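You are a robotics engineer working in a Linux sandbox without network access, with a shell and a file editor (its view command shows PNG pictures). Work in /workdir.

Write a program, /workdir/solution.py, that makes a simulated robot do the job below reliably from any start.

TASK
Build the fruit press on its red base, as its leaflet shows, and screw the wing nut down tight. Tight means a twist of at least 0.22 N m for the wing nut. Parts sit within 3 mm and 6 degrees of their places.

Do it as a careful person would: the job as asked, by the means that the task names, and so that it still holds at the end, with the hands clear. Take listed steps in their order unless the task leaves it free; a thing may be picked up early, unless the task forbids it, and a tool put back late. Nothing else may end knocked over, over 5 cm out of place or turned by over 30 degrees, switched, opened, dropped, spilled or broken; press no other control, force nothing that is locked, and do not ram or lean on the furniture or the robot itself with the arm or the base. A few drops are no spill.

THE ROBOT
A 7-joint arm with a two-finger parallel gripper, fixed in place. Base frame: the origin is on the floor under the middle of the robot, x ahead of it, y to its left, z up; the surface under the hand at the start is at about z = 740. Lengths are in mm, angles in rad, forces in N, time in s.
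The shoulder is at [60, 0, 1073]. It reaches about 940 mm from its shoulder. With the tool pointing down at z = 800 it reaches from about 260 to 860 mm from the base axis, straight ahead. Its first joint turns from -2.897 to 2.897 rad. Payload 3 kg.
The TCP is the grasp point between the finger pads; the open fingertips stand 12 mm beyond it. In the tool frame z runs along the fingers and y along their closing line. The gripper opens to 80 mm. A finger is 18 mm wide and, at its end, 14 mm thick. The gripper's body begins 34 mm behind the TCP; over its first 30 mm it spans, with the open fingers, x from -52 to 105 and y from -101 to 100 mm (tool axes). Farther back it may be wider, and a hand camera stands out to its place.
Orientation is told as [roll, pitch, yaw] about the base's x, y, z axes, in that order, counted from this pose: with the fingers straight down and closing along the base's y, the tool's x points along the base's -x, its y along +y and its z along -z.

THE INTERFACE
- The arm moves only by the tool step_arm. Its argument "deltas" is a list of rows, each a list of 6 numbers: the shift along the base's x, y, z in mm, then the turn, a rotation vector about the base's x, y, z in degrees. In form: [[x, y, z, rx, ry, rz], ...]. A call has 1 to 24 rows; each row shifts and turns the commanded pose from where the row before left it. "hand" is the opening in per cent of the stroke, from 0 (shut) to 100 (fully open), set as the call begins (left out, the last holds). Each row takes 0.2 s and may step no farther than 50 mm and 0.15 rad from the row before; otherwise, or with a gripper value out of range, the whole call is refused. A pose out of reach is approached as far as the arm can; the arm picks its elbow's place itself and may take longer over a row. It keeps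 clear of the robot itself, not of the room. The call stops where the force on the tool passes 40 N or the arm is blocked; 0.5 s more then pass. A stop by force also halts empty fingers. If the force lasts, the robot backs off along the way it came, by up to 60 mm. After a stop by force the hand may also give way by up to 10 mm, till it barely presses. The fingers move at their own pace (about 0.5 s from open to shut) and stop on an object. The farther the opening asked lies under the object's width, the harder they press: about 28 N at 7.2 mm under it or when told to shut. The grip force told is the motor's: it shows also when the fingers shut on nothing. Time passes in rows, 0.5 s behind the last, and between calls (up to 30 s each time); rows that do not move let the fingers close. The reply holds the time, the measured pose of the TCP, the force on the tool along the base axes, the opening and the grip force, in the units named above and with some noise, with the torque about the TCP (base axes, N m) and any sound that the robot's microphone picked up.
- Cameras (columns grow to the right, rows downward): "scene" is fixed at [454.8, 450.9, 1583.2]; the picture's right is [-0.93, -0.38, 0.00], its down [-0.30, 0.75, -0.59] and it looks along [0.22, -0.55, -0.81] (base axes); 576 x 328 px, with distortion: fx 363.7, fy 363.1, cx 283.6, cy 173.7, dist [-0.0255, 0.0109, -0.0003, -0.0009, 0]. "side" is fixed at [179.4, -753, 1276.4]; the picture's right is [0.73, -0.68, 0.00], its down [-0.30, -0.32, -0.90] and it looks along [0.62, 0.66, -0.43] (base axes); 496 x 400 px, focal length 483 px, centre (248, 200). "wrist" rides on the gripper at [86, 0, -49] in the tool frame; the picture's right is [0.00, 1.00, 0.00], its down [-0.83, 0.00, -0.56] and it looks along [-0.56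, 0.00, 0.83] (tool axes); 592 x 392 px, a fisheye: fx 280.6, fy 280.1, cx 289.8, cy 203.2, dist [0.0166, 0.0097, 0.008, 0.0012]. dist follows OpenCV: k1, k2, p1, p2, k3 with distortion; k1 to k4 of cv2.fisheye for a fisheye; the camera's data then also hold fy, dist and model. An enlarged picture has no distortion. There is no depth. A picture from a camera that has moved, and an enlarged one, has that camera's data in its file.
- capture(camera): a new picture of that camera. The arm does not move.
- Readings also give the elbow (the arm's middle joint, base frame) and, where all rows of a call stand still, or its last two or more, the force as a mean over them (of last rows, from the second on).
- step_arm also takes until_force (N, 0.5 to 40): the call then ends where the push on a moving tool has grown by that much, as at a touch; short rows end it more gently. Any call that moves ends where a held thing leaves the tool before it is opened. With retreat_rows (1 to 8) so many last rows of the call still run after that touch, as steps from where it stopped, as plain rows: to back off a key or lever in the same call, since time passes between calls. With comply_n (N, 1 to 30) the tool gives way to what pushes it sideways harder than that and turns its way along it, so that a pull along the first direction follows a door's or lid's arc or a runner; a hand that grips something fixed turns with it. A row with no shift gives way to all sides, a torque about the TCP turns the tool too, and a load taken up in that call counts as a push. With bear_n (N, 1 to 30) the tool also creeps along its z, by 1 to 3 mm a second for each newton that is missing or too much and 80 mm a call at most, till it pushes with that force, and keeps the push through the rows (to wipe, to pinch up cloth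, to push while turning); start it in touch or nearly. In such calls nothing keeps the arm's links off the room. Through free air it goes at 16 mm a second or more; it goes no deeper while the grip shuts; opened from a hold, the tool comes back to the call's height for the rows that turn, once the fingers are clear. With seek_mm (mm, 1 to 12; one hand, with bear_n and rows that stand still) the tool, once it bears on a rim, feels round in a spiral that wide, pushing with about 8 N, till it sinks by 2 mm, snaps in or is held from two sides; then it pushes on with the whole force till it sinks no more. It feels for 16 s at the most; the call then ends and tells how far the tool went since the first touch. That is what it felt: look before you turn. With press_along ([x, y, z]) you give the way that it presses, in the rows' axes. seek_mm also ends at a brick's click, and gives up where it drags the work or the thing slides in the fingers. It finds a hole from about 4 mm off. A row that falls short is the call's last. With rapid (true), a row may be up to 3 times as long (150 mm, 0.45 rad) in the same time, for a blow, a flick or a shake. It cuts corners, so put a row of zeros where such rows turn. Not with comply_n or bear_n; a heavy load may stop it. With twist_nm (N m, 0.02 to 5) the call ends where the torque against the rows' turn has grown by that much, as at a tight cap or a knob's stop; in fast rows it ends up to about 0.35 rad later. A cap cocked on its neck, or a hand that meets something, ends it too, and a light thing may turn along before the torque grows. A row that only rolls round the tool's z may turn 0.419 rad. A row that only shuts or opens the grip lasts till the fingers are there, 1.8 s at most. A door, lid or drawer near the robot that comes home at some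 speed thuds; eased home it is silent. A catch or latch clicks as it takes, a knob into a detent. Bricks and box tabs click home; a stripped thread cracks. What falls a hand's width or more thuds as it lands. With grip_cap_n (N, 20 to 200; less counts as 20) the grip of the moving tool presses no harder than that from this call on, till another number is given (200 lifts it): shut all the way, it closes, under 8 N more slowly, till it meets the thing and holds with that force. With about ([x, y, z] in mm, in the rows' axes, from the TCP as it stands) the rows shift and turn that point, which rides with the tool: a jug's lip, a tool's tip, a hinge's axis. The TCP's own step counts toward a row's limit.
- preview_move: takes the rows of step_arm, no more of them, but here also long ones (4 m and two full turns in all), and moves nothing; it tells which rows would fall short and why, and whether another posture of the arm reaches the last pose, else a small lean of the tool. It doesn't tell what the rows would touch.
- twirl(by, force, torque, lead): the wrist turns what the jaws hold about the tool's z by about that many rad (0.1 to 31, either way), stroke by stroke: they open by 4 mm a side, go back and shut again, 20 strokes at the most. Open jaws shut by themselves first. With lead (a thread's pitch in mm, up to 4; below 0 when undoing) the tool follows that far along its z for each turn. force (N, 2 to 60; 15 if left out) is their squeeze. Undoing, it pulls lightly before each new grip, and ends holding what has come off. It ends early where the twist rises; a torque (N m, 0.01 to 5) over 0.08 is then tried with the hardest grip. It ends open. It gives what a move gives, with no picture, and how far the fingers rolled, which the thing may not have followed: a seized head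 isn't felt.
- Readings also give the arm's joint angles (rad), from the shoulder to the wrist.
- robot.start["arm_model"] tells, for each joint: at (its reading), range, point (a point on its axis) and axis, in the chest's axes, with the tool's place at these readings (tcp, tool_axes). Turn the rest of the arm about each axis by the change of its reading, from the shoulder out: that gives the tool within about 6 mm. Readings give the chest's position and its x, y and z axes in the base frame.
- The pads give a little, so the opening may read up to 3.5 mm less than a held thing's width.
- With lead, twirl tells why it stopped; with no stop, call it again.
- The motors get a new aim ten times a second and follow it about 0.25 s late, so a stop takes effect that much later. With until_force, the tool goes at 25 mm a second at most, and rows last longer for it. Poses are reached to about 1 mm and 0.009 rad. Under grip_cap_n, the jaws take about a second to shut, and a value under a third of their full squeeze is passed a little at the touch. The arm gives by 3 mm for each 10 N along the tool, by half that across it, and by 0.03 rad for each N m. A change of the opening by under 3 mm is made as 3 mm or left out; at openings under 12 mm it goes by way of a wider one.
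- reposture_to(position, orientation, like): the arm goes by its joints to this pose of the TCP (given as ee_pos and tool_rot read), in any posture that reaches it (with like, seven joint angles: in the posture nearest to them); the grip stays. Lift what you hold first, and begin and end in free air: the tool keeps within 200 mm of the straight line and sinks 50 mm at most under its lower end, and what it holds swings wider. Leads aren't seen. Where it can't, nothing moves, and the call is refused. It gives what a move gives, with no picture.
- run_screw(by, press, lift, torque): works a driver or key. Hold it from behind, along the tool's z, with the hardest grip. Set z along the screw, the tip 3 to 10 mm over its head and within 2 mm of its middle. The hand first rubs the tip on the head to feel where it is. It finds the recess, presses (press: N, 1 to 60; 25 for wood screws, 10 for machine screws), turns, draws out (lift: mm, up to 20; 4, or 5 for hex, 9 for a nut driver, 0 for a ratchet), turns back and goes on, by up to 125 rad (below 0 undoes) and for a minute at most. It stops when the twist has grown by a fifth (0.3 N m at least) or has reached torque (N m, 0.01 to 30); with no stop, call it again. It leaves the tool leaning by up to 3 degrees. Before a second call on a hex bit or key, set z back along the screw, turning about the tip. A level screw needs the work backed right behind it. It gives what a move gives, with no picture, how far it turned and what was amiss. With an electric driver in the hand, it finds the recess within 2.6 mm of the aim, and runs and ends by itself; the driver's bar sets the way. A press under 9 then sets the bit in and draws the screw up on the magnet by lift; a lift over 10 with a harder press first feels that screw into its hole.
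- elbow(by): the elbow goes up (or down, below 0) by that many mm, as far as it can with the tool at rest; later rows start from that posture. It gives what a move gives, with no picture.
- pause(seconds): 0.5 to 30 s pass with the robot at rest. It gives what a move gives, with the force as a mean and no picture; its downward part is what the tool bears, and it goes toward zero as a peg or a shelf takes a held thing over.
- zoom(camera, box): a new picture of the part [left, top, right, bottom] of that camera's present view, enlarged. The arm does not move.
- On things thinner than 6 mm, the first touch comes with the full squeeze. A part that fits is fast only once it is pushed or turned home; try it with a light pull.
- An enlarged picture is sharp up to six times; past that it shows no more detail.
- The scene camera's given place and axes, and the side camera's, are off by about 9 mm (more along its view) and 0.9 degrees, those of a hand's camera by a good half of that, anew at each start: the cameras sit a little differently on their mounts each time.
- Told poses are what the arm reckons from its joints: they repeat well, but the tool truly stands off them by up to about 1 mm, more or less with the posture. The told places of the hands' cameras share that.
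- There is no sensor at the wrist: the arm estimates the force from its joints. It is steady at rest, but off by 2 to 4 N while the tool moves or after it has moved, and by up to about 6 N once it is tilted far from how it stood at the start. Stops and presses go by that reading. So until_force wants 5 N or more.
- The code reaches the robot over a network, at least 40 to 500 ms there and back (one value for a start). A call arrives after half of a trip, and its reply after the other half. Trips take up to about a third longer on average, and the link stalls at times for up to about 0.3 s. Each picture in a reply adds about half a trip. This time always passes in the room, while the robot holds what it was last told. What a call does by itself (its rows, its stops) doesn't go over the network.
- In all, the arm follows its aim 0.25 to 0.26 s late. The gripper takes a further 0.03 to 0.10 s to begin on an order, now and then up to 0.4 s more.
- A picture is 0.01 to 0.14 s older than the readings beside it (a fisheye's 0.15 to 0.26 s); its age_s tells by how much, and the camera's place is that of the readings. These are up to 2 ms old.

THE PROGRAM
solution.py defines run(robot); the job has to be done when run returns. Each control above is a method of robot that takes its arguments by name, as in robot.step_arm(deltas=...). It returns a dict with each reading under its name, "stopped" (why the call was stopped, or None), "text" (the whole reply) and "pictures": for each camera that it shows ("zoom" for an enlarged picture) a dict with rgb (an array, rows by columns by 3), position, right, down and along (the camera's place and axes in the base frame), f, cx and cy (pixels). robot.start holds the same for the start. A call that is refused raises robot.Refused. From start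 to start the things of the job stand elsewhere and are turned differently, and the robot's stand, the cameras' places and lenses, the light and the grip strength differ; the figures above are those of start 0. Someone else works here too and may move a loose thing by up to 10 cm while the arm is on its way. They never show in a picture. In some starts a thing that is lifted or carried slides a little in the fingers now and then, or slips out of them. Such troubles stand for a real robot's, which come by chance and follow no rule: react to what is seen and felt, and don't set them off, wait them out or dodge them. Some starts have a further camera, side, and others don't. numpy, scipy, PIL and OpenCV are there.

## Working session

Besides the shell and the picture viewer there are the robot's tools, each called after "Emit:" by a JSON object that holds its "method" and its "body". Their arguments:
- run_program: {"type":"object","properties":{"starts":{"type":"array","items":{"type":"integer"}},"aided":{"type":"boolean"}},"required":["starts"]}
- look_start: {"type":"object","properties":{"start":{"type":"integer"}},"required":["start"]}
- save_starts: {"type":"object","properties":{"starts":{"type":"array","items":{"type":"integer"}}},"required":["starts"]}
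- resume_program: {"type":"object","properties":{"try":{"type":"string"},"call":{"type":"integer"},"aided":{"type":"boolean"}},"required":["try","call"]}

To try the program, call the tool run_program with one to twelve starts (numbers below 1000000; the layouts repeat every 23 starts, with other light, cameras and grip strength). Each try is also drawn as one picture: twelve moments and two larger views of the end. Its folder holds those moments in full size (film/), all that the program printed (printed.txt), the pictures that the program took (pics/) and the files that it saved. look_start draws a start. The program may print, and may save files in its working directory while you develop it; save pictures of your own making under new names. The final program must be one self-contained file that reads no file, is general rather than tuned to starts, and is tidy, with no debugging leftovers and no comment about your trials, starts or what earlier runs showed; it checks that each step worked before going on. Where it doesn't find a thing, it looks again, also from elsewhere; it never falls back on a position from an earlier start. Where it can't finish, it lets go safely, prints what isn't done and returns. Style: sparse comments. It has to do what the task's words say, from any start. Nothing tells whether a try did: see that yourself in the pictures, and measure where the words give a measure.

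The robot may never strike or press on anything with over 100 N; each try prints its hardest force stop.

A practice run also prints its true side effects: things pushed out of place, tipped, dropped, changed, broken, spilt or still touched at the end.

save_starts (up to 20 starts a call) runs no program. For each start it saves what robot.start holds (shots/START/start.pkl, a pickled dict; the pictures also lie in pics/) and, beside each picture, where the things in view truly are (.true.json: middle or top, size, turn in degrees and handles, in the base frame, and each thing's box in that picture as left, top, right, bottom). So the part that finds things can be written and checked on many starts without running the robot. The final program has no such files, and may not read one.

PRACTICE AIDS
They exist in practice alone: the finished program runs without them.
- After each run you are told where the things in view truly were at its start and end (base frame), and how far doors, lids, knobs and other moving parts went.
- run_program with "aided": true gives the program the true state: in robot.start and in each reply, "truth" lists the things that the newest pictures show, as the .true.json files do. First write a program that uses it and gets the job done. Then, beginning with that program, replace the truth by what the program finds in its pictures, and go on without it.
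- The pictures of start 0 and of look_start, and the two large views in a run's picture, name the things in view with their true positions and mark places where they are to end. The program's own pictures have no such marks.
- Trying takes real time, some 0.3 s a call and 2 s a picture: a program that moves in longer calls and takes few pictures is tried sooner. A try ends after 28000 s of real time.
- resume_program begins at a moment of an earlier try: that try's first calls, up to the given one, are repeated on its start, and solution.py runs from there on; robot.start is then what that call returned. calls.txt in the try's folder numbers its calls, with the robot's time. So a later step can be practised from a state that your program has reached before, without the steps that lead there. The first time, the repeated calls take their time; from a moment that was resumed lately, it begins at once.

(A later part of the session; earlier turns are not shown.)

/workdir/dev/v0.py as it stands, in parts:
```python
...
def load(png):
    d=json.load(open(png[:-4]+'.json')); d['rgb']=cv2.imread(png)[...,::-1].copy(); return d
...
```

```bash
cd /workdir; cat dev/v0.py; cat solution.py | tail -60; cat mont.py; nproc; free -g; python3 -c "import cv2, scipy, numpy; print(cv2.__version__, scipy.__version__, numpy.__version__)"
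```

```text
import numpy as np, cv2, json, pickle, glob
from scipy.spatial.transform import Rotation as Rot
from scipy.optimize import least_squares
def load(png):
    d=json.load(open(png[:-4]+'.json')); d['rgb']=cv2.imread(png)[...,::-1].copy(); return d
class View:
    def __init__(s, pic, mount=np.zeros(6)):
        s.pic=pic; s.rgb=pic['rgb']; s.img=cv2.GaussianBlur(np.sqrt(s.rgb.astype(np.float32)*255),(0,0),.8)
        s.R0=Rot.from_matrix(np.array([pic['right'],pic['down'],pic['along']]).T).as_matrix(); s.p0=np.array(pic['position'],float)
        s.set(mount)
    def set(s,m):
        s.R=s.R0@Rot.from_rotvec(np.asarray(m[3:])*.01).as_matrix(); s.p=s.p0+s.R0@m[:3]
    def px(s,P):
        q=(np.asarray(P,float)-s.p)@s.R; c=s.pic
        if c.get('model')=='fisheye':
            r=np.hypot(q[...,0],q[...,1])+1e-9; t=np.arctan2(r,q[...,2]); k=c['dist']
            g=t*(1+k[0]*t**2+k[1]*t**4+k[2]*t**6+k[3]*t**8)/r
        else: g=1/np.maximum(q[...,2],1e-3)
        return np.stack([c['f']*g*q[...,0]+c['cx']-.5,c.get('fy',c['f'])*g*q[...,1]+c['cy']-.5],-1)
    def ray(s,u):
        c=s.pic; d=s.R@[(u[0]+.5-c['cx'])/c['f'],(u[1]+.5-c['cy'])/c['f'],1]; return d/np.linalg.norm(d)
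    def onz(s,u,z):
        d=s.ray(u); return s.p+d*(z-s.p[2])/d[2]
    def at(s,u,img=None):
        return cv2.remap(s.img if img is None else img,u[...,0].astype(np.float32),u[...,1].astype(np.float32),cv2.INTER_LINEAR,borderMode=cv2.BORDER_REPLICATE)
    def flat(s,c,half,res,yaw=0):
        g=np.arange(-half,half+res/2,res); X,Y=np.meshgrid(g,g); cs,sn=np.cos(yaw),np.sin(yaw)
        P=np.stack([c[0]+cs*X-sn*Y,c[1]+sn*X+cs*Y,0*X+c[2]],-1); return s.at(s.px(P),s.rgb)
    def find(s,P,T,reach):
        u=s.px(P); t=s.px(P+T*.05)-u; t/=np.linalg.norm(t,axis=1,keepdims=True)+1e-9; n=t[:,::-1]*[1,-1]
        o=np.arange(-reach-2,reach+2.01,.5)
        pr=sum(s.at(u[:,None]+n[:,None]*o[None,:,None]+t[:,None]*k) for k in(-1.5,0,1.5))/3
        g=np.linalg.norm(pr[:,2:]-pr[:,:-2],axis=2); o=o[1:-1]
        pk=(g[:,1:-1]>=g[:,2:])&(g[:,1:-1]>g[:,:-2])
        sc=pk*np.sqrt(g[:,1:-1])*np.exp(-.5*(o[1:-1]/reach*1.5)**2); i=sc.argmax(1)+1; r=np.arange(len(u))
        a,b,c=g[r,i-1],g[r,i],g[r,i+1]; d=o[i]+.25*(a-c)/np.minimum(a-2*b+c,-1e-6)
        h,w=s.rgb.shape[:2]
        ok=pk[r,i-1]&(b>2.)&(u[:,0]>3)&(u[:,1]>3)&(u[:,0]<w-4)&(u[:,1]<h-4)
        return u+n*d[:,None],n,ok,b
def circle(r,z,n=60,a0=0,a1=2*np.pi):
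    a=a0+(np.arange(n)+.5)*(a1-a0)/n; return np.c_[r*np.cos(a),r*np.sin(a),0*a+z],np.c_[-np.sin(a),np.cos(a),0*a]
def line(a,b,n=5):
    a,b=np.array(a,float),np.array(b,float); k=(np.arange(n)[:,None]+1)/(n+1); return a+(b-a)*k,np.tile((b-a)/np.linalg.norm(b-a),(n,1))
def join(L): return np.vstack([l[0] for l in L]),np.vstack([l[1] for l in L])
def rect(cx,cy,a,b,z,n=(3,6)):
    c=[[cx-a/2,cy-b/2,z],[cx+a/2,cy-b/2,z],[cx+a/2,cy+b/2,z],[cx-a/2,cy+b/2,z]]
    return join([line(c[i],c[(i+1)%4],n[i%2]) for i in range(4)])
def place(m,p,yaw=0):
    R=Rot.from_euler('z',yaw).as_matrix(); return m[0]@R.T+p,m[1]@R.T
def fit(views,model,x,sched,mount=None,verbose=True):
    x=np.array(x,float)
    for reach in sched:
        if mount is not None:
            for v in views: v.set(x[mount])
        obs=[v.find(*model(x,v),reach) for v in views]
        def res(x):
            out=[]
            for v,(u,n,ok,b) in zip(views,obs):
                if mount is not None: v.set(x[mount])
                out.append((((v.px(model(x,v)[0])-u)*n).sum(1))[ok])
            return np.concatenate(out)
        r=least_squares(res,x,loss='cauchy',f_scale=max(.4,reach/5),max_nfev=8); x=r.x
        e=res(x)
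    if verbose: print('n',len(e),'med',np.median(abs(e)).round(3),'inl',(abs(e)<1).mean().round(2))
    return x
def draw(v,P,scale=1,col=(0,255,0),im=None):
    if im is None: im=cv2.resize(v.rgb[...,::-1],None,fx=scale,fy=scale,interpolation=cv2.INTER_CUBIC).copy()
    for u in (v.px(P)+.5)*scale-.5:
        if np.all(abs(u)<5000): cv2.circle(im,tuple(np.round(u*16).astype(int)),14,col,-1,cv2.LINE_AA,4)
    return im
            off = p - self.p
            if np.abs(across @ off).max() < within and np.abs(off).max() < 1.:
                return
            self.shift(off * .8)

    def grip(self, opening):
        self.step(np.zeros((2, 6)), opening)

    def view(self, target, radius):
        """An enlarged wrist picture of the ball of that radius round target."""
        f, middle, size = self.lens
        axes = tool_axes(self.angles)
        q = (target - self.p - axes @ CAMERA_AT) @ axes @ CAMERA_AXES
        side = np.hypot(q[0], q[1]) + 1e-9
        half = np.clip(f * np.arctan(radius / np.linalg.norm(q)), 50, 170)
        centre = np.clip(middle + f * np.arctan2(side, q[2]) * q[:2] / side, half, np.array(size) - half)
        reply = self.robot.zoom(camera='wrist', box=np.r_[centre - half, centre + half].round(2).tolist())
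        keep(self, reply, target, radius)  #dbg
        return View(reply['pictures']['zoom'], self.p, self.opening, self.mount)


def wrist_points(p, axes):
    flange = p - 207 * axes[:, 2]
    back = SHOULDER - flange
    back -= (back @ axes[:, 2]) * axes[:, 2]
    return flange, flange + 88 * back / np.linalg.norm(back)


def reachable(p, angles):
    wrist = wrist_points(p, tool_axes(angles))[1]
    return (250 < np.linalg.norm(wrist - SHOULDER) < 706 and apart(p, SHOULDER) > 230
            and YAW_RANGE[0] <= angles[0] - azimuth(p) <= YAW_RANGE[1])


import pickle as _pickle, os as _os
np.set_printoptions(precision=2, suppress=True, linewidth=220)
_LOG = []
_KNOWN = ('clock','ee_pos','tool_rot','contact_force','wrist_torque','opening','finger_force','joint angles','elbow','chest position','chest axes',"joints allow a turn about the tool's z of",'mean force','truth','stops so far')
def note(arm, rows, options):
    r = arm.reply
    extra = [l[:90] for l in r['text'].split('\n') if l.split(':')[0] not in _KNOWN]
    with open('moves.txt', 'a') as f:
        print('%.1f' % r['clock'], len(rows), np.sum(rows, 0).round(1), options, '->', arm.p, arm.angles, 'F', r['contact_force'], r['wrist_torque'], 'op', r['opening'], 'elb', r['elbow'], extra or '', file=f)
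    if any('heard' in l or 'limit' in l or 'short' in l or 'blocked' in l for l in extra): print('  ! %.1f' % r['clock'], arm.p, extra)
def keep(arm, reply, target, radius):
    pic = {k: v for k, v in reply['pictures']['zoom'].items() if k != 'rgb'}
    _LOG.append(dict(pic=pic, tcp=arm.p, angles=arm.angles, opening=arm.opening, mount=arm.mount, target=target, radius=radius, truth=reply.get('truth'), clock=arm.reply['clock']))
    _pickle.dump(_LOG, open('views.pkl', 'wb'))
def dbg(*a):
    print('[%d %.0f]' % (len(_LOG) - 1, _LOG[-1]['clock'] if _LOG else 0), *a)
def run(robot):
    a = Arm(robot); a.rise(1060)
    for x, ys in ((740, (-330, -30, 270, 570)), (480, (570, 270, -30, -330))):
        for y in ys:
            P = np.array([x, y, 740.])
            for lean in (.2, .39, .55, .7):
                ang = (azimuth(P), .39 - lean, 0); cam = P + 430 * turn(ang[0], -lean) @ UP
                p = cam - tool_axes(ang) @ CAMERA_AT
                if reachable(p, ang): break
            a.go(p, ang); a.shift([0, 0, 0]); a.view(P, 220); print(P, lean, a.p - p)
import sys, cv2, numpy as np
def mont(files, out, cols=2, scale=1.0):
    ims=[cv2.imread(f) if isinstance(f,str) else f for f in files]
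    ims=[cv2.resize(i,None,fx=scale,fy=scale,interpolation=cv2.INTER_CUBIC if scale>1 else cv2.INTER_AREA) for i in ims]
    h=max(i.shape[0] for i in ims); w=max(i.shape[1] for i in ims)
    rows=(len(ims)+cols-1)//cols
    M=np.zeros((rows*h,cols*w,3),np.uint8)
    for k,i in enumerate(ims):
        M[(k//cols)*h:(k//cols)*h+i.shape[0],(k%cols)*w:(k%cols)*w+i.shape[1]]=i
    cv2.imwrite(out,M)
if __name__=='__main__':
    mont(sys.argv[4:], sys.argv[1], int(sys.argv[2]), float(sys.argv[3]))
2
               total        used        free      shared  buff/cache   available
Mem:               3           0           3           0           0           3
Swap:              0           0           0
4.12.0 1.16.1 2.3.5
```

```bash
cd /workdir; ls runs/018_start0 runs/018_start0/pics; python3 -c "
import cv2; print(cv2.imread('runs/018_start0/pics/'+sorted(__import__('os').listdir('runs/018_start0/pics'))[-1]).shape)"; python3 mont.py pics/m1.png 4 0.8 runs/018_start0/pics/*_zoom.png
```

```text
runs/018_start0:
calls.txt
film
film.png
moves.txt
pics
printed.txt
solution.py
views.pkl

runs/018_start0/pics:
000_scene.json
000_scene.png
000_side.json
000_side.png
000_wrist.json
000_wrist.png
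001_wrist.json
001_wrist.png
004_zoom.json
004_zoom.png
008_zoom.json
008_zoom.png
011_zoom.json
011_zoom.png
015_zoom.json
015_zoom.png
018_zoom.json
018_zoom.png
022_zoom.json
022_zoom.png
025_zoom.json
025_zoom.png
029_zoom.json
029_zoom.png
(592, 592, 3)
```

View /workdir/pics/m1.png

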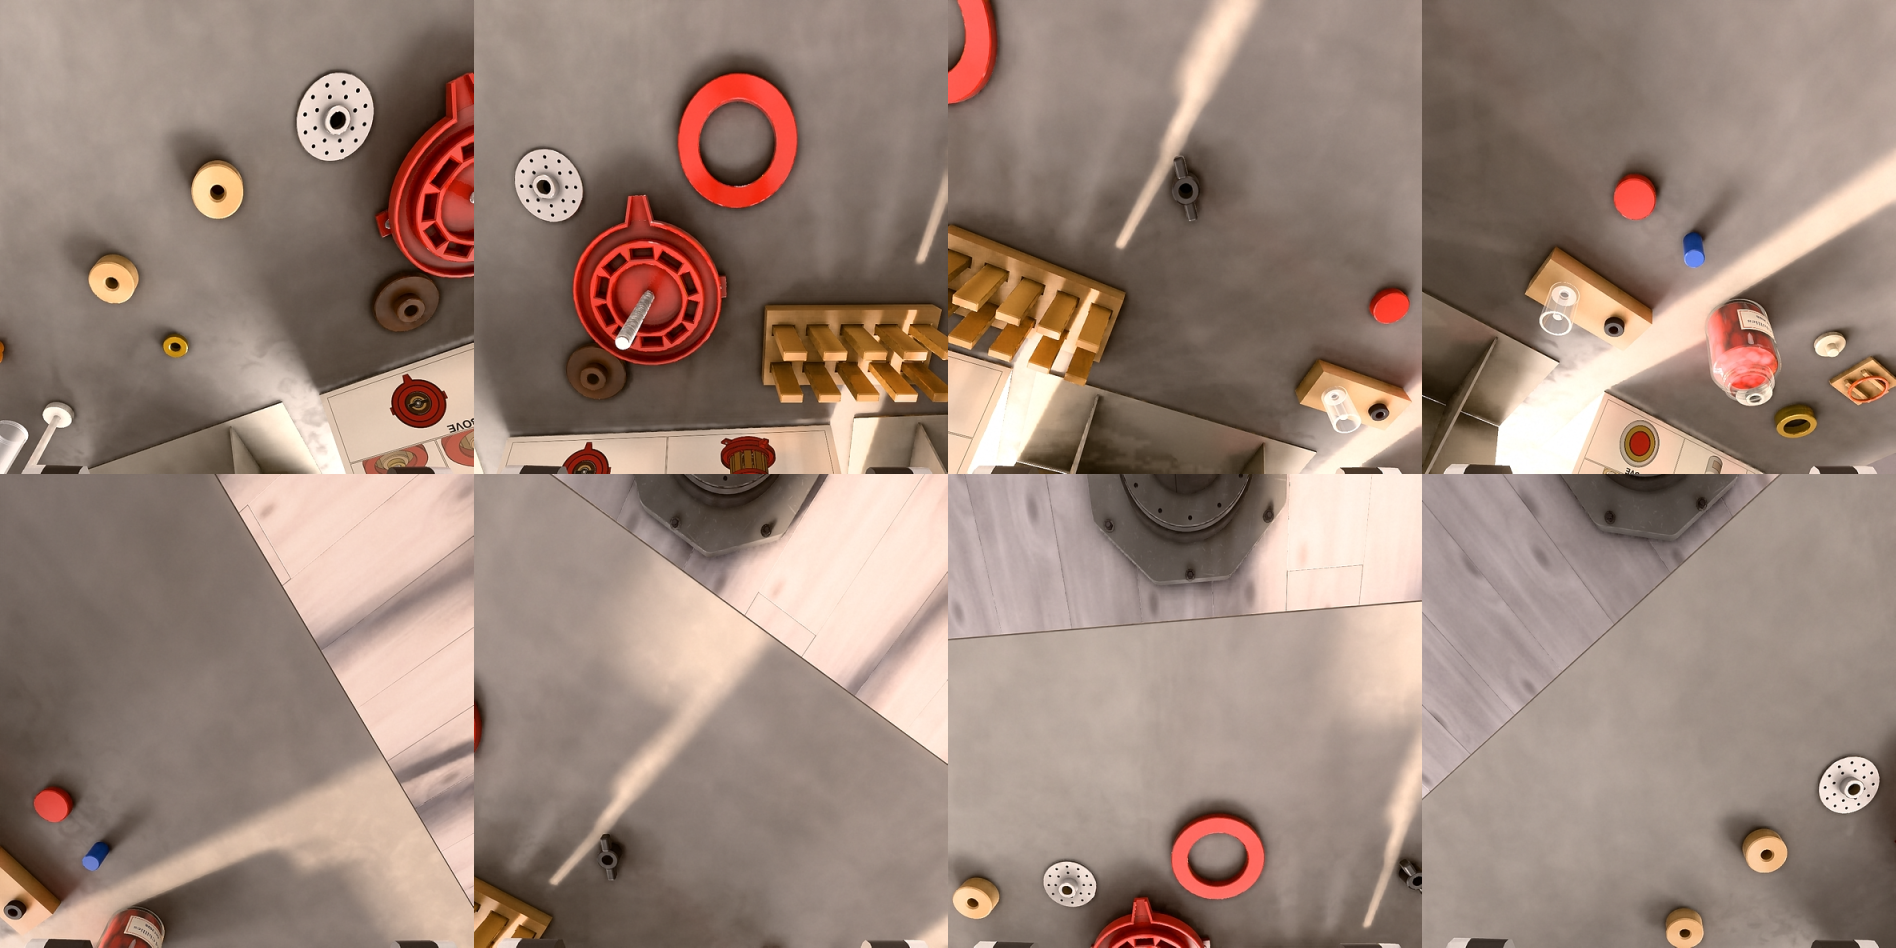

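```bash
cd /workdir; f=""; for s in 1 2 3 4 5 6; do f="$f $(ls runs/018_start$s/pics/*_zoom.png | head -4)"; done; python3 mont.py pics/m1.png 6 0.55 $f;  f=""; for s in 7 8 9 10 11; do f="$f $(ls runs/018_start$s/pics/*_zoom.png | head -4)"; done; python3 mont.py pics/m2.png 6 0.55 $f
```

```text
(no output)
```

View /workdir/pics/m1.png

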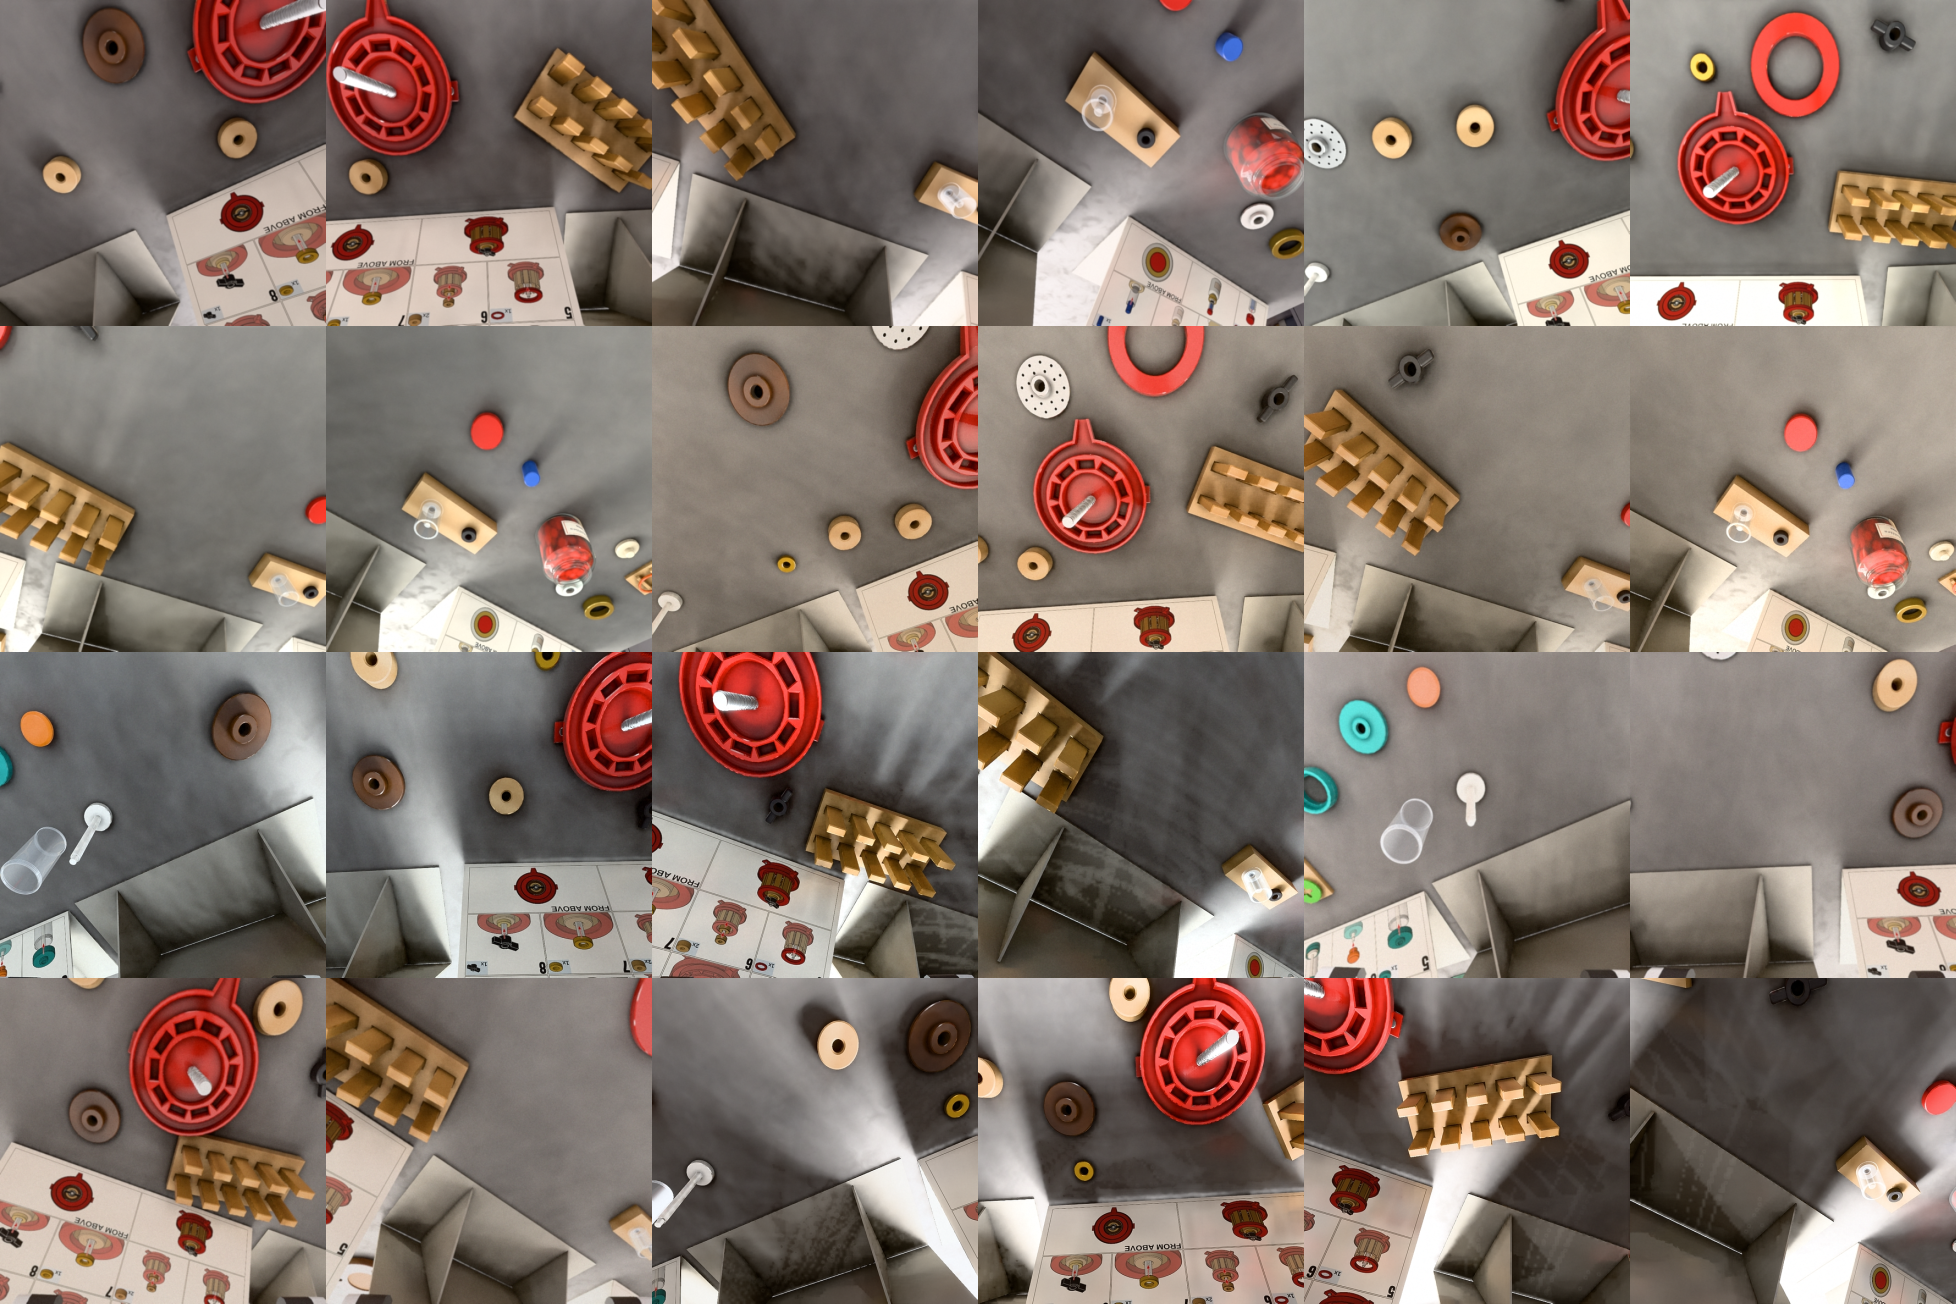

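View /workdir/pics/m2.png

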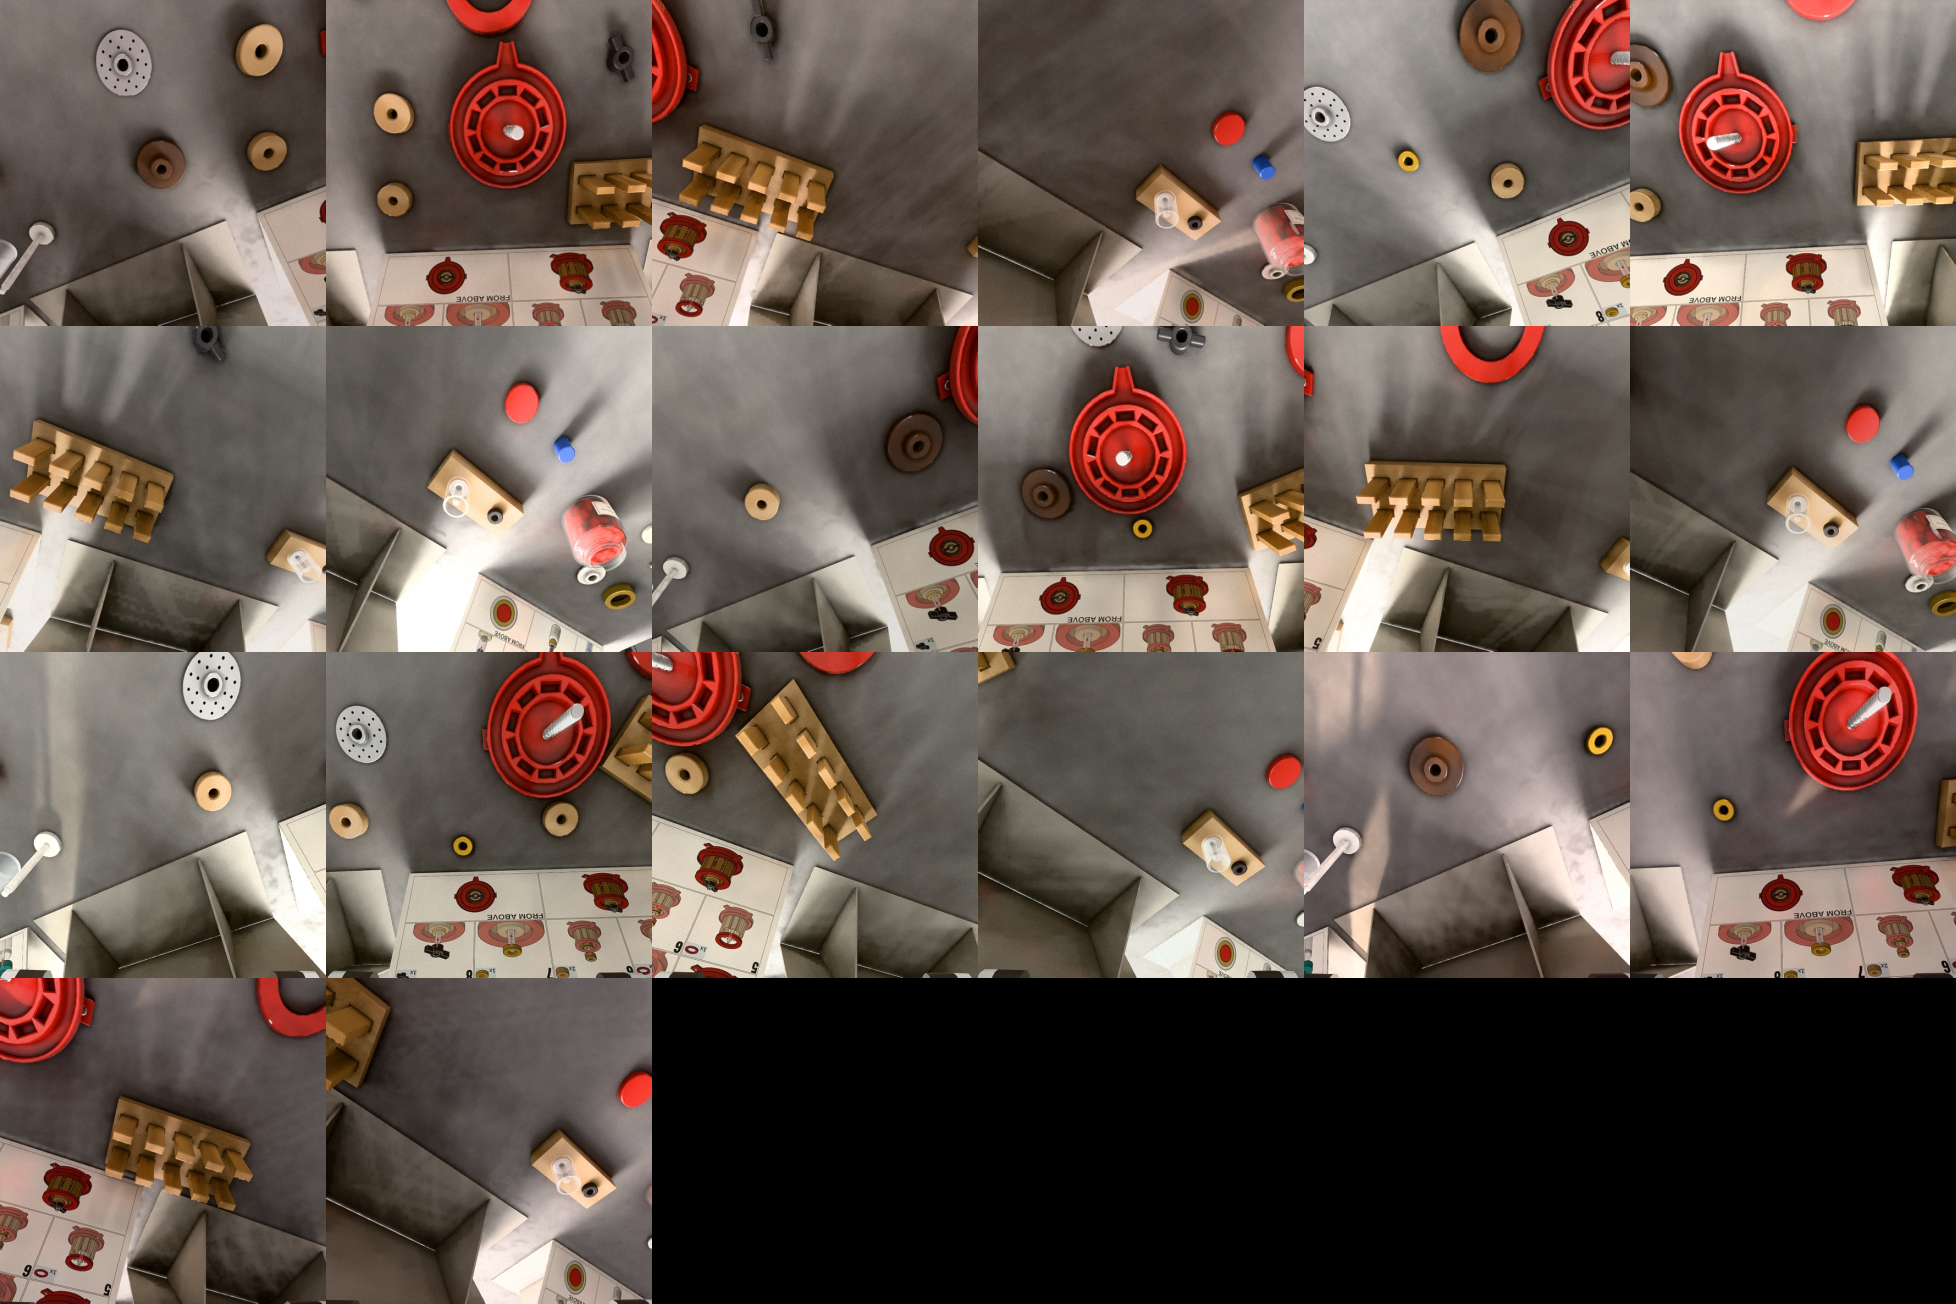

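```bash
cd /workdir; n=$(wc -l < dev/exp2_head.py); echo $n; cat dev/exp2_head.py | tail -45; for r in 012 013; do echo ---- $r; tail -n +$((n+1)) runs/${r}_start1/solution.py; done
```

```text
57
    return np.stack([pic['f']*s*q[..., 0] + pic['cx'], pic.get('fy', pic['f'])*s*q[..., 1] + pic['cy']], -1)
KNOWN=('clock','ee_pos','tool_rot','contact_force','wrist_torque','opening','finger_force','joint angles','elbow','chest position','chest axes',"joints allow a turn about the tool's z of",'mean force','truth','stops so far')
def U(t): return np.array([np.cos(t),np.sin(t),0])
class Arm:
    def __init__(s, robot):
        s.r = robot; s.take(robot.start)
        s.lens = dict(f=280.6, fy=280.1, cx=289.8, cy=203.2, dist=[0.0166, 0.0097, 0.008, 0.0012], model='fisheye')
    def take(s, r):
        if 'ee_pos' in r:
            s.p = np.array(r['ee_pos']); e = r['tool_rot']; s.R = down(*e[::-1]); s.state = r
            az = np.arctan2(s.p[1], s.p[0]-60) - r['joint angles'][6]
            s.a = np.array([az + (e[2] - az + np.pi) % (2*np.pi) - np.pi, e[1], e[0]])
            extra = [l for l in r['text'].split('\n') if l.split(':')[0] not in KNOWN]
            if extra: print('   NOTE', extra)
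        return r
    def rows(s, rows, tag='', **kw):
        while rows:
            r = s.take(s.r.step_arm(deltas=[[float(v) for v in q] for q in rows[:24]], **kw)); rows = rows[24:]
            if r['stopped'] or 'short by' in r['text']: break
        print(tag, 'at', s.p, s.a.round(3).tolist(), 'F', r['contact_force'], r['wrist_torque'], 'op', r['opening'], r['finger_force'], 't', r['clock'])
        return r
    def go(s, p=None, ang=None, step=45., turn=.13, wait=0, **kw):
        p = s.p if p is None else np.array(p, float)
        ang = s.a if ang is None else np.array((list(np.atleast_1d(ang)) + [0, 0])[:3], float)
        n = int(max(1, np.ceil(np.linalg.norm(p - s.p) / step), np.ceil(np.linalg.norm(ang - s.a) / turn)))
        Rs = [down(*(s.a + (ang - s.a) * i / n)) for i in range(n + 1)]
        return s.rows([list((p - s.p) / n) + list(np.degrees(Rot.from_matrix(b @ a.T).as_rotvec())) for a, b in zip(Rs, Rs[1:])] + [[0.]*6]*wait, tag='go %s'%p, **kw)
    def shift(s, d, step=45., wait=0, **kw):
        d=np.array(d,float); n=int(max(1,np.ceil(np.linalg.norm(d)/step)))
        return s.rows([list(d/n)+[0,0,0]]*n+[[0.]*6]*wait, tag='shift', **kw)
    def z(s, z, **kw): return s.shift([0,0,z-s.p[2]], **kw)
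    def over(s, p, ang, z=970, **kw):
        if s.p[2]<z-2: s.z(z)
        s.go([p[0],p[1],z], ang, **kw)
    def land(s, p, ang, z):
        s.go([p[0],p[1],z+12], ang); s.shift(np.array([p[0],p[1],z])-s.p, step=6)
    def hand(s, mm, wait=2, **kw): return s.shift([0,0,0], hand=mm/.8, wait=wait-1, **kw)
    def cam(s):
        c = dict(s.lens); c.update(position=s.p + s.R @ CAM, right=s.R[:, 1], along=s.R @ ALONG); c['down'] = np.cross(c['along'], c['right']); return c
    def zoom_at(s, P, rad):
        c=s.cam(); W,H=592,392
        u = project(c, P); h = c['f'] * np.arctan(rad / np.linalg.norm(np.array(P) - c['position'])) * .9
        return s.r.zoom(camera='wrist', box=[float(v) for v in [max(0, u[0]-h), max(0, u[1]-h), min(W, u[0]+h), min(H, u[1]+h)]])
def run(robot):
    main(Arm(robot))
---- 012
def settle(a,Q,axes,tol=.25):
    for i in range(6):
        e=Q-a.p
        if max(abs(e@w) for w in axes)<tol and abs(e).max()<.9: break
        a.shift(e*.8)
def main(a):
    B = np.array([611.06,-150.34,784.2]); XY=np.eye(3)[:2]
    def ring(P,zg,op,name,yaw=0,pitch=0):
        a.over(P,yaw,hand=op/.8)
        for k in range(3):
            a.land(P,(yaw,pitch),zg+30)
            T=[np.array(t['centre']) for t in a.r.capture(camera='wrist')['truth'] if name in t['name'] and np.hypot(*(np.array(t['centre'])-B)[:2])>30]
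            Q=min(T,key=lambda q:np.hypot(q[0]-P[0],q[1]-P[1])) if T else P
            if np.hypot(Q[0]-P[0],Q[1]-P[1])<3: break
            P=Q+[1,-.5,0]; print('MOVED',P)
        a.zoom_at([P[0],P[1],750],45); a.z(zg,step=8,until_force=8); a.hand(0); a.z(zg+40,step=10)
        a.over(B,(0,pitch),z=960); a.land(B,(0,pitch),930); a.zoom_at(a.p+[0,0,-10],45)
        a.z(873,step=3,until_force=8); a.hand(a.state['opening']+5); a.z(960); a.zoom_at(B+[0,0,50],70)
    a.over([717.8,-210.5],0.1,hand=100); a.land([717.8,-210.5],.1,790); a.z(758,step=8,until_force=8); a.hand(0); a.z(950); a.over([450,-380],0,z=950); a.land([450,-380],0,770); a.z(758,step=4,until_force=8); a.hand(70); a.z(900)
    ring([380.2,-284.1],756,40,'strainer')
    K=np.array([663.9,111.1,0]); t=U(2.531); w=U(2.531+np.pi/2); yaw=2.531-np.pi
    for n,pk in enumerate([5,7,9,1,3,4,6,8,0,2]):
        g=14 if n<5 else 9; j=n%5
        P=K+(23 if n<5 else -23)*t+w*38*(2-j)
        a.over(P+w*1,yaw,hand=26/.8)
        a.go([*(P+w*1)[:2],870],yaw); a.zoom_at(P+[0,0,831],50)
        for o in (0,.9,-.9,1.8,-1.8):
            Q=P+w*(a.state['opening']/2-11.8+o)+[0,0,846]
            settle(a,Q,[w])
            if not a.z(831+12-g,step=2,until_force=6)['stopped']: break
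            print('RETRY'); a.z(847)
        a.hand(0); a.z(860,step=6); a.z(1010)
        th=pk*np.pi/5; Q=B+46*U(th); y=(th-np.pi+2.1)%(2*np.pi)-2.1
        if y>3.2: y-=np.pi
        a.over(Q,y,z=1010); a.land(Q,y,784+85+12-g+5); a.zoom_at(a.p+[0,0,-35],62)
        a.z(857 if g>10 else 867.5,step=2,until_force=8); a.hand(26); a.z(900,step=10)
    a.over(B,0); a.zoom_at(B+[0,0,60],80); print([t for t in a.r.capture(camera='wrist')['truth'] if 'stave' in t['name']])
    ring([558.7,-309.5],765,50,'pressing plate')
    print([t for t in a.r.capture(camera='wrist')['truth'] if 'stave' in t['name']])
    H=np.array([408.1,-99.4,0])
    a.over(H+[0,46.5,0],0,hand=50)
    a.land(H+[0,46.5,0],0,775); a.z(757,step=8,until_force=8); a.hand(0); a.z(800,step=10)
    a.over(B+[0,46.5,0],0,z=960); a.land(B+[0,46.5,0],0,930); a.zoom_at(a.p+[0,-46,0],70); a.z(868,step=3,until_force=8); a.zoom_at(a.p+[0,-46,0],70); a.hand(24); a.z(960); a.over(B,0,hand=100); a.zoom_at(B+[0,0,70],70)
    print([t for t in a.r.capture(camera='wrist')['truth'] if 'hoop' in t['name']])
    a.z(890); a.z(869,step=2,until_force=8)
    ring([655.9,-457.5],758,70,'block')
    ring([450,-380],758,70,'block')
    ring([518.8,-473.8],754,50,'collar')
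    a.over([422.8,73.6],0,hand=100); a.go([422.8,73.6,800],0); a.zoom_at([422.8,73.6,755],50)
---- 013
import io, contextlib
def main(a):
    B = np.array([611.06,-150.34,784.2]); XY=np.eye(3)[:2]
    def ring(P,zg,op,name,yaw=0,pitch=0):
      with contextlib.redirect_stdout(io.StringIO()):
        a.over(P,yaw,hand=op/.8); a.land(P,(yaw,pitch),zg+30)
        a.z(zg,step=8,until_force=8); a.hand(0); a.z(zg+40,step=10)
        a.over(B,(0,pitch),z=960); a.land(B,(0,pitch),930)
        a.z(875,step=3,until_force=8); a.hand(a.state['opening']+5); a.z(960); a.zoom_at(B+[0,0,70],70)
    H=np.array([488.8,-84.4,0])
    a.over(H+[0,46.5,0],0,hand=50,z=820)
    a.land(H+[0,46.5,0],0,775); a.z(756,step=8,until_force=8); a.hand(0); a.z(800,step=10)
    a.over(B+[0,46.5,0],0,z=960); a.land(B+[0,46.5,0],0,930); a.zoom_at(a.p+[0,-46,0],70); a.z(880); a.z(862,step=2,until_force=8); a.zoom_at(a.p+[0,-46,0],70); a.hand(24); a.z(960); a.over(B,0,hand=100); a.zoom_at(B+[0,0,70],70)
    print([t for t in a.r.capture(camera='wrist')['truth'] if 'hoop' in t['name']])
    a.z(890); a.z(869,step=2,until_force=8)
    print([t for t in a.r.capture(camera='wrist')['truth'] if 'hoop' in t['name']])
    ring([655.9,-457.5],758,70,'block')
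    ring([450,-380],758,70,'block')
    ring([518.8,-473.8],754,50,'collar')
    a.over([422.8,73.6],0,hand=100); a.go([422.8,73.6,800],0); a.zoom_at([422.8,73.6,755],50)
```

```bash
cd /workdir; n=$(wc -l < dev/exp2_head.py); for r in 015 016; do echo ---- $r; tail -n +$((n+1)) runs/${r}_start1/solution.py; done; cat dev/m6.py | head -50; python3 - <<'E'
import json
d=json.load(open('shots/0/pics/000_scene.true.json'))
for t in d['things']: print({k:v for k,v in t.items() if k!='box'})
E
```

```text
---- 015
import io, contextlib
def quiet(): return contextlib.redirect_stdout(io.StringIO())
def nut(a): return [(t['centre'],t['yaw'],t['size'],t['foot_top_z']) for t in a.r.capture(camera='wrist')['truth'] if 'nut' in t['name']]
def main(a):
    B = np.array([611.06,-150.34,784.2])
    with quiet(): a.hand(72); a.land(B,2.2,888)
    print(nut(a))
    for k in range(8):
        with quiet():
            a.hand(0)
            r=a.rows([[0,0,-1.75/24,0,0,-15]]*12,twist_nm=.2)
        print(k,a.p,a.a[0].round(2),r['contact_force'],r['wrist_torque'],r['stopped'],nut(a))
        if r['stopped']: break
        with quiet():
            a.hand(72); a.go([B[0],B[1],a.p[2]],2.2,turn=.14)
    for k in range(22):
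        with quiet(): r=a.rows([[0,0,0,0,0,-2.5]]+[[0]*6]*2)
        print(k,a.a[0].round(3),r['wrist_torque'],r['opening'],[l for l in r['text'].split('\n') if 'heard' in l],nut(a) if k%3==0 else '')
    a.hand(72); print(nut(a))
---- 016
import io, contextlib
def quiet(): return contextlib.redirect_stdout(io.StringIO())
def nut(a): return [(t['centre'],t['yaw']) for t in a.r.capture(camera='wrist')['truth'] if 'nut' in t['name']]
def settle(a,Q):
    for i in range(5):
        if abs(Q-a.p).max()<.5: break
        a.shift((Q-a.p)*.8)
def main(a):
    B = np.array([610.6,-150.3,784.2]); z=885; yaw=.988
    for k in range(9):
        with quiet():
            a.hand(72); a.go([B[0],B[1],z],yaw,turn=.14); settle(a,np.array([B[0],B[1],z]))
            a.hand(0); t0=a.state['wrist_torque']
            r=a.rows([[0,0,-1.75/24,0,0,-15]]*(12 if k else 8)+[[0]*6]*2,twist_nm=.33)
        print(k,a.p,a.a[0].round(2),r['contact_force'],t0,r['wrist_torque'],r['stopped'],nut(a))
        if r['stopped']: break
        z-=.8; yaw=a.a[0]+np.pi
    for k in range(25):
        with quiet(): r=a.rows([[0,0,0,0,0,-2.5]]+[[0]*6]*2)
        print(k,a.a[0].round(3),r['wrist_torque'],r['opening'],[l for l in r['text'].split('\n') if 'heard' in l],nut(a) if k%3==0 else '')
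    print(r['text'][:900])
    a.hand(72); print(nut(a))
import sys; sys.path+=['/workdir/dev','/workdir']
from v0 import *
np.set_printoptions(precision=1,suppress=True,linewidth=200)
def tri(rs):
    A=sum(np.eye(3)-np.outer(d,d) for o,d in rs); b=sum((np.eye(3)-np.outer(d,d))@o for o,d in rs); X=np.linalg.solve(A,b); return X,[round(np.linalg.norm(np.cross(X-o,d))) for o,d in rs]
s=pickle.load(open(f'/workdir/shots/3/start.pkl','rb')); a=View(s['pictures']['scene']); b=View(s['pictures']['side'])
for n,u,w in [('tip',(483,907),(1305,970)),('leaf TL',(560,737),(1037,908)),('leaf TR',(727,862),(1182,873)),('leaf BL',(496,864),(1141,1094)),('leaf BR',(636,992),(1257,1018)),('standL top near',(531,782),(1075,918)),('standL foot',(483,845),(1115,1108)),('standR top',(695,912),(1247,873)),('standL gusset foot',(466,818),(1069,1129)),('standL gusset top',(497,745),(1025,975))]:
    print(n,*tri([(a.p,a.ray([u[0]/1.6,(u[1]-640)/1.6])),(b.p,b.ray([(w[0]-922)/1.6,(w[1]-640)/1.6]))]))
{'name': 'oak stave', 'centre': [815.0, 196.0, 788.0], 'size': [10.0, 22.0, 85.0], 'yaw': 178.0, 'tilt': 0, 'foot_top_z': [746.0, 831.0]}
{'name': 'oak stave', 'centre': [813.0, 158.0, 788.0], 'size': [10.0, 22.0, 85.0], 'yaw': 178.0, 'tilt': 0, 'foot_top_z': [746.0, 831.0]}
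{'name': 'oak stave', 'centre': [812.0, 120.0, 788.0], 'size': [10.0, 22.0, 85.0], 'yaw': 178.0, 'tilt': 0, 'foot_top_z': [746.0, 831.0]}
{'name': 'oak stave', 'centre': [810.0, 82.0, 788.0], 'size': [10.0, 22.0, 85.0], 'yaw': 178.0, 'tilt': 0, 'foot_top_z': [746.0, 831.0]}
{'name': 'oak stave', 'centre': [809.0, 44.0, 788.0], 'size': [10.0, 22.0, 85.0], 'yaw': 178.0, 'tilt': 0, 'foot_top_z': [746.0, 831.0]}
{'name': 'oak stave', 'centre': [861.0, 194.0, 788.0], 'size': [10.0, 22.0, 85.0], 'yaw': 178.0, 'tilt': 0, 'foot_top_z': [746.0, 831.0]}
{'name': 'oak stave', 'centre': [859.0, 156.0, 788.0], 'size': [10.0, 22.0, 85.0], 'yaw': 178.0, 'tilt': 0, 'foot_top_z': [746.0, 831.0]}
{'name': 'oak stave', 'centre': [858.0, 118.0, 788.0], 'size': [10.0, 22.0, 85.0], 'yaw': 178.0, 'tilt': 0, 'foot_top_z': [746.0, 831.0]}
{'name': 'oak stave', 'centre': [856.0, 80.0, 788.0], 'size': [10.0, 22.0, 85.0], 'yaw': 178.0, 'tilt': 0, 'foot_top_z': [746.0, 831.0]}
{'name': 'oak stave', 'centre': [855.0, 42.0, 788.0], 'size': [10.0, 22.0, 85.0], 'yaw': 178.0, 'tilt': 0, 'foot_top_z': [746.0, 831.0]}
{'name': 'strainer plate', 'centre': [650.0, -193.0, 748.0], 'size': [68.0, 68.0, 16.0], 'yaw': 86.0, 'tilt': 0, 'foot_top_z': [740.0, 756.0]}
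{'name': 'pressing plate', 'centre': [857.0, -177.0, 753.0], 'size': [71.0, 71.0, 26.0], 'yaw': 155.0, 'tilt': 0, 'foot_top_z': [740.0, 766.0]}
{'name': 'pressing block', 'centre': [656.0, -312.0, 752.0], 'size': [48.0, 48.0, 24.0], 'yaw': 166.0, 'tilt': 0, 'foot_top_z': [740.0, 764.0]}
{'name': 'pressing block', 'centre': [689.0, -455.0, 752.0], 'size': [48.0, 48.0, 24.0], 'yaw': -137.0, 'tilt': 0, 'foot_top_z': [740.0, 764.0]}
{'name': 'thrust collar', 'centre': [796.0, -443.0, 744.0], 'size': [30.0, 30.0, 9.0], 'yaw': -31.0, 'tilt': 0, 'foot_top_z': [740.0, 749.0]}
{'name': 'top hoop', 'centre': [622.0, -3.0, 746.0], 'size': [113.0, 113.0, 13.0], 'yaw': 141.0, 'tilt': 0, 'foot_top_z': [740.0, 753.0]}
```

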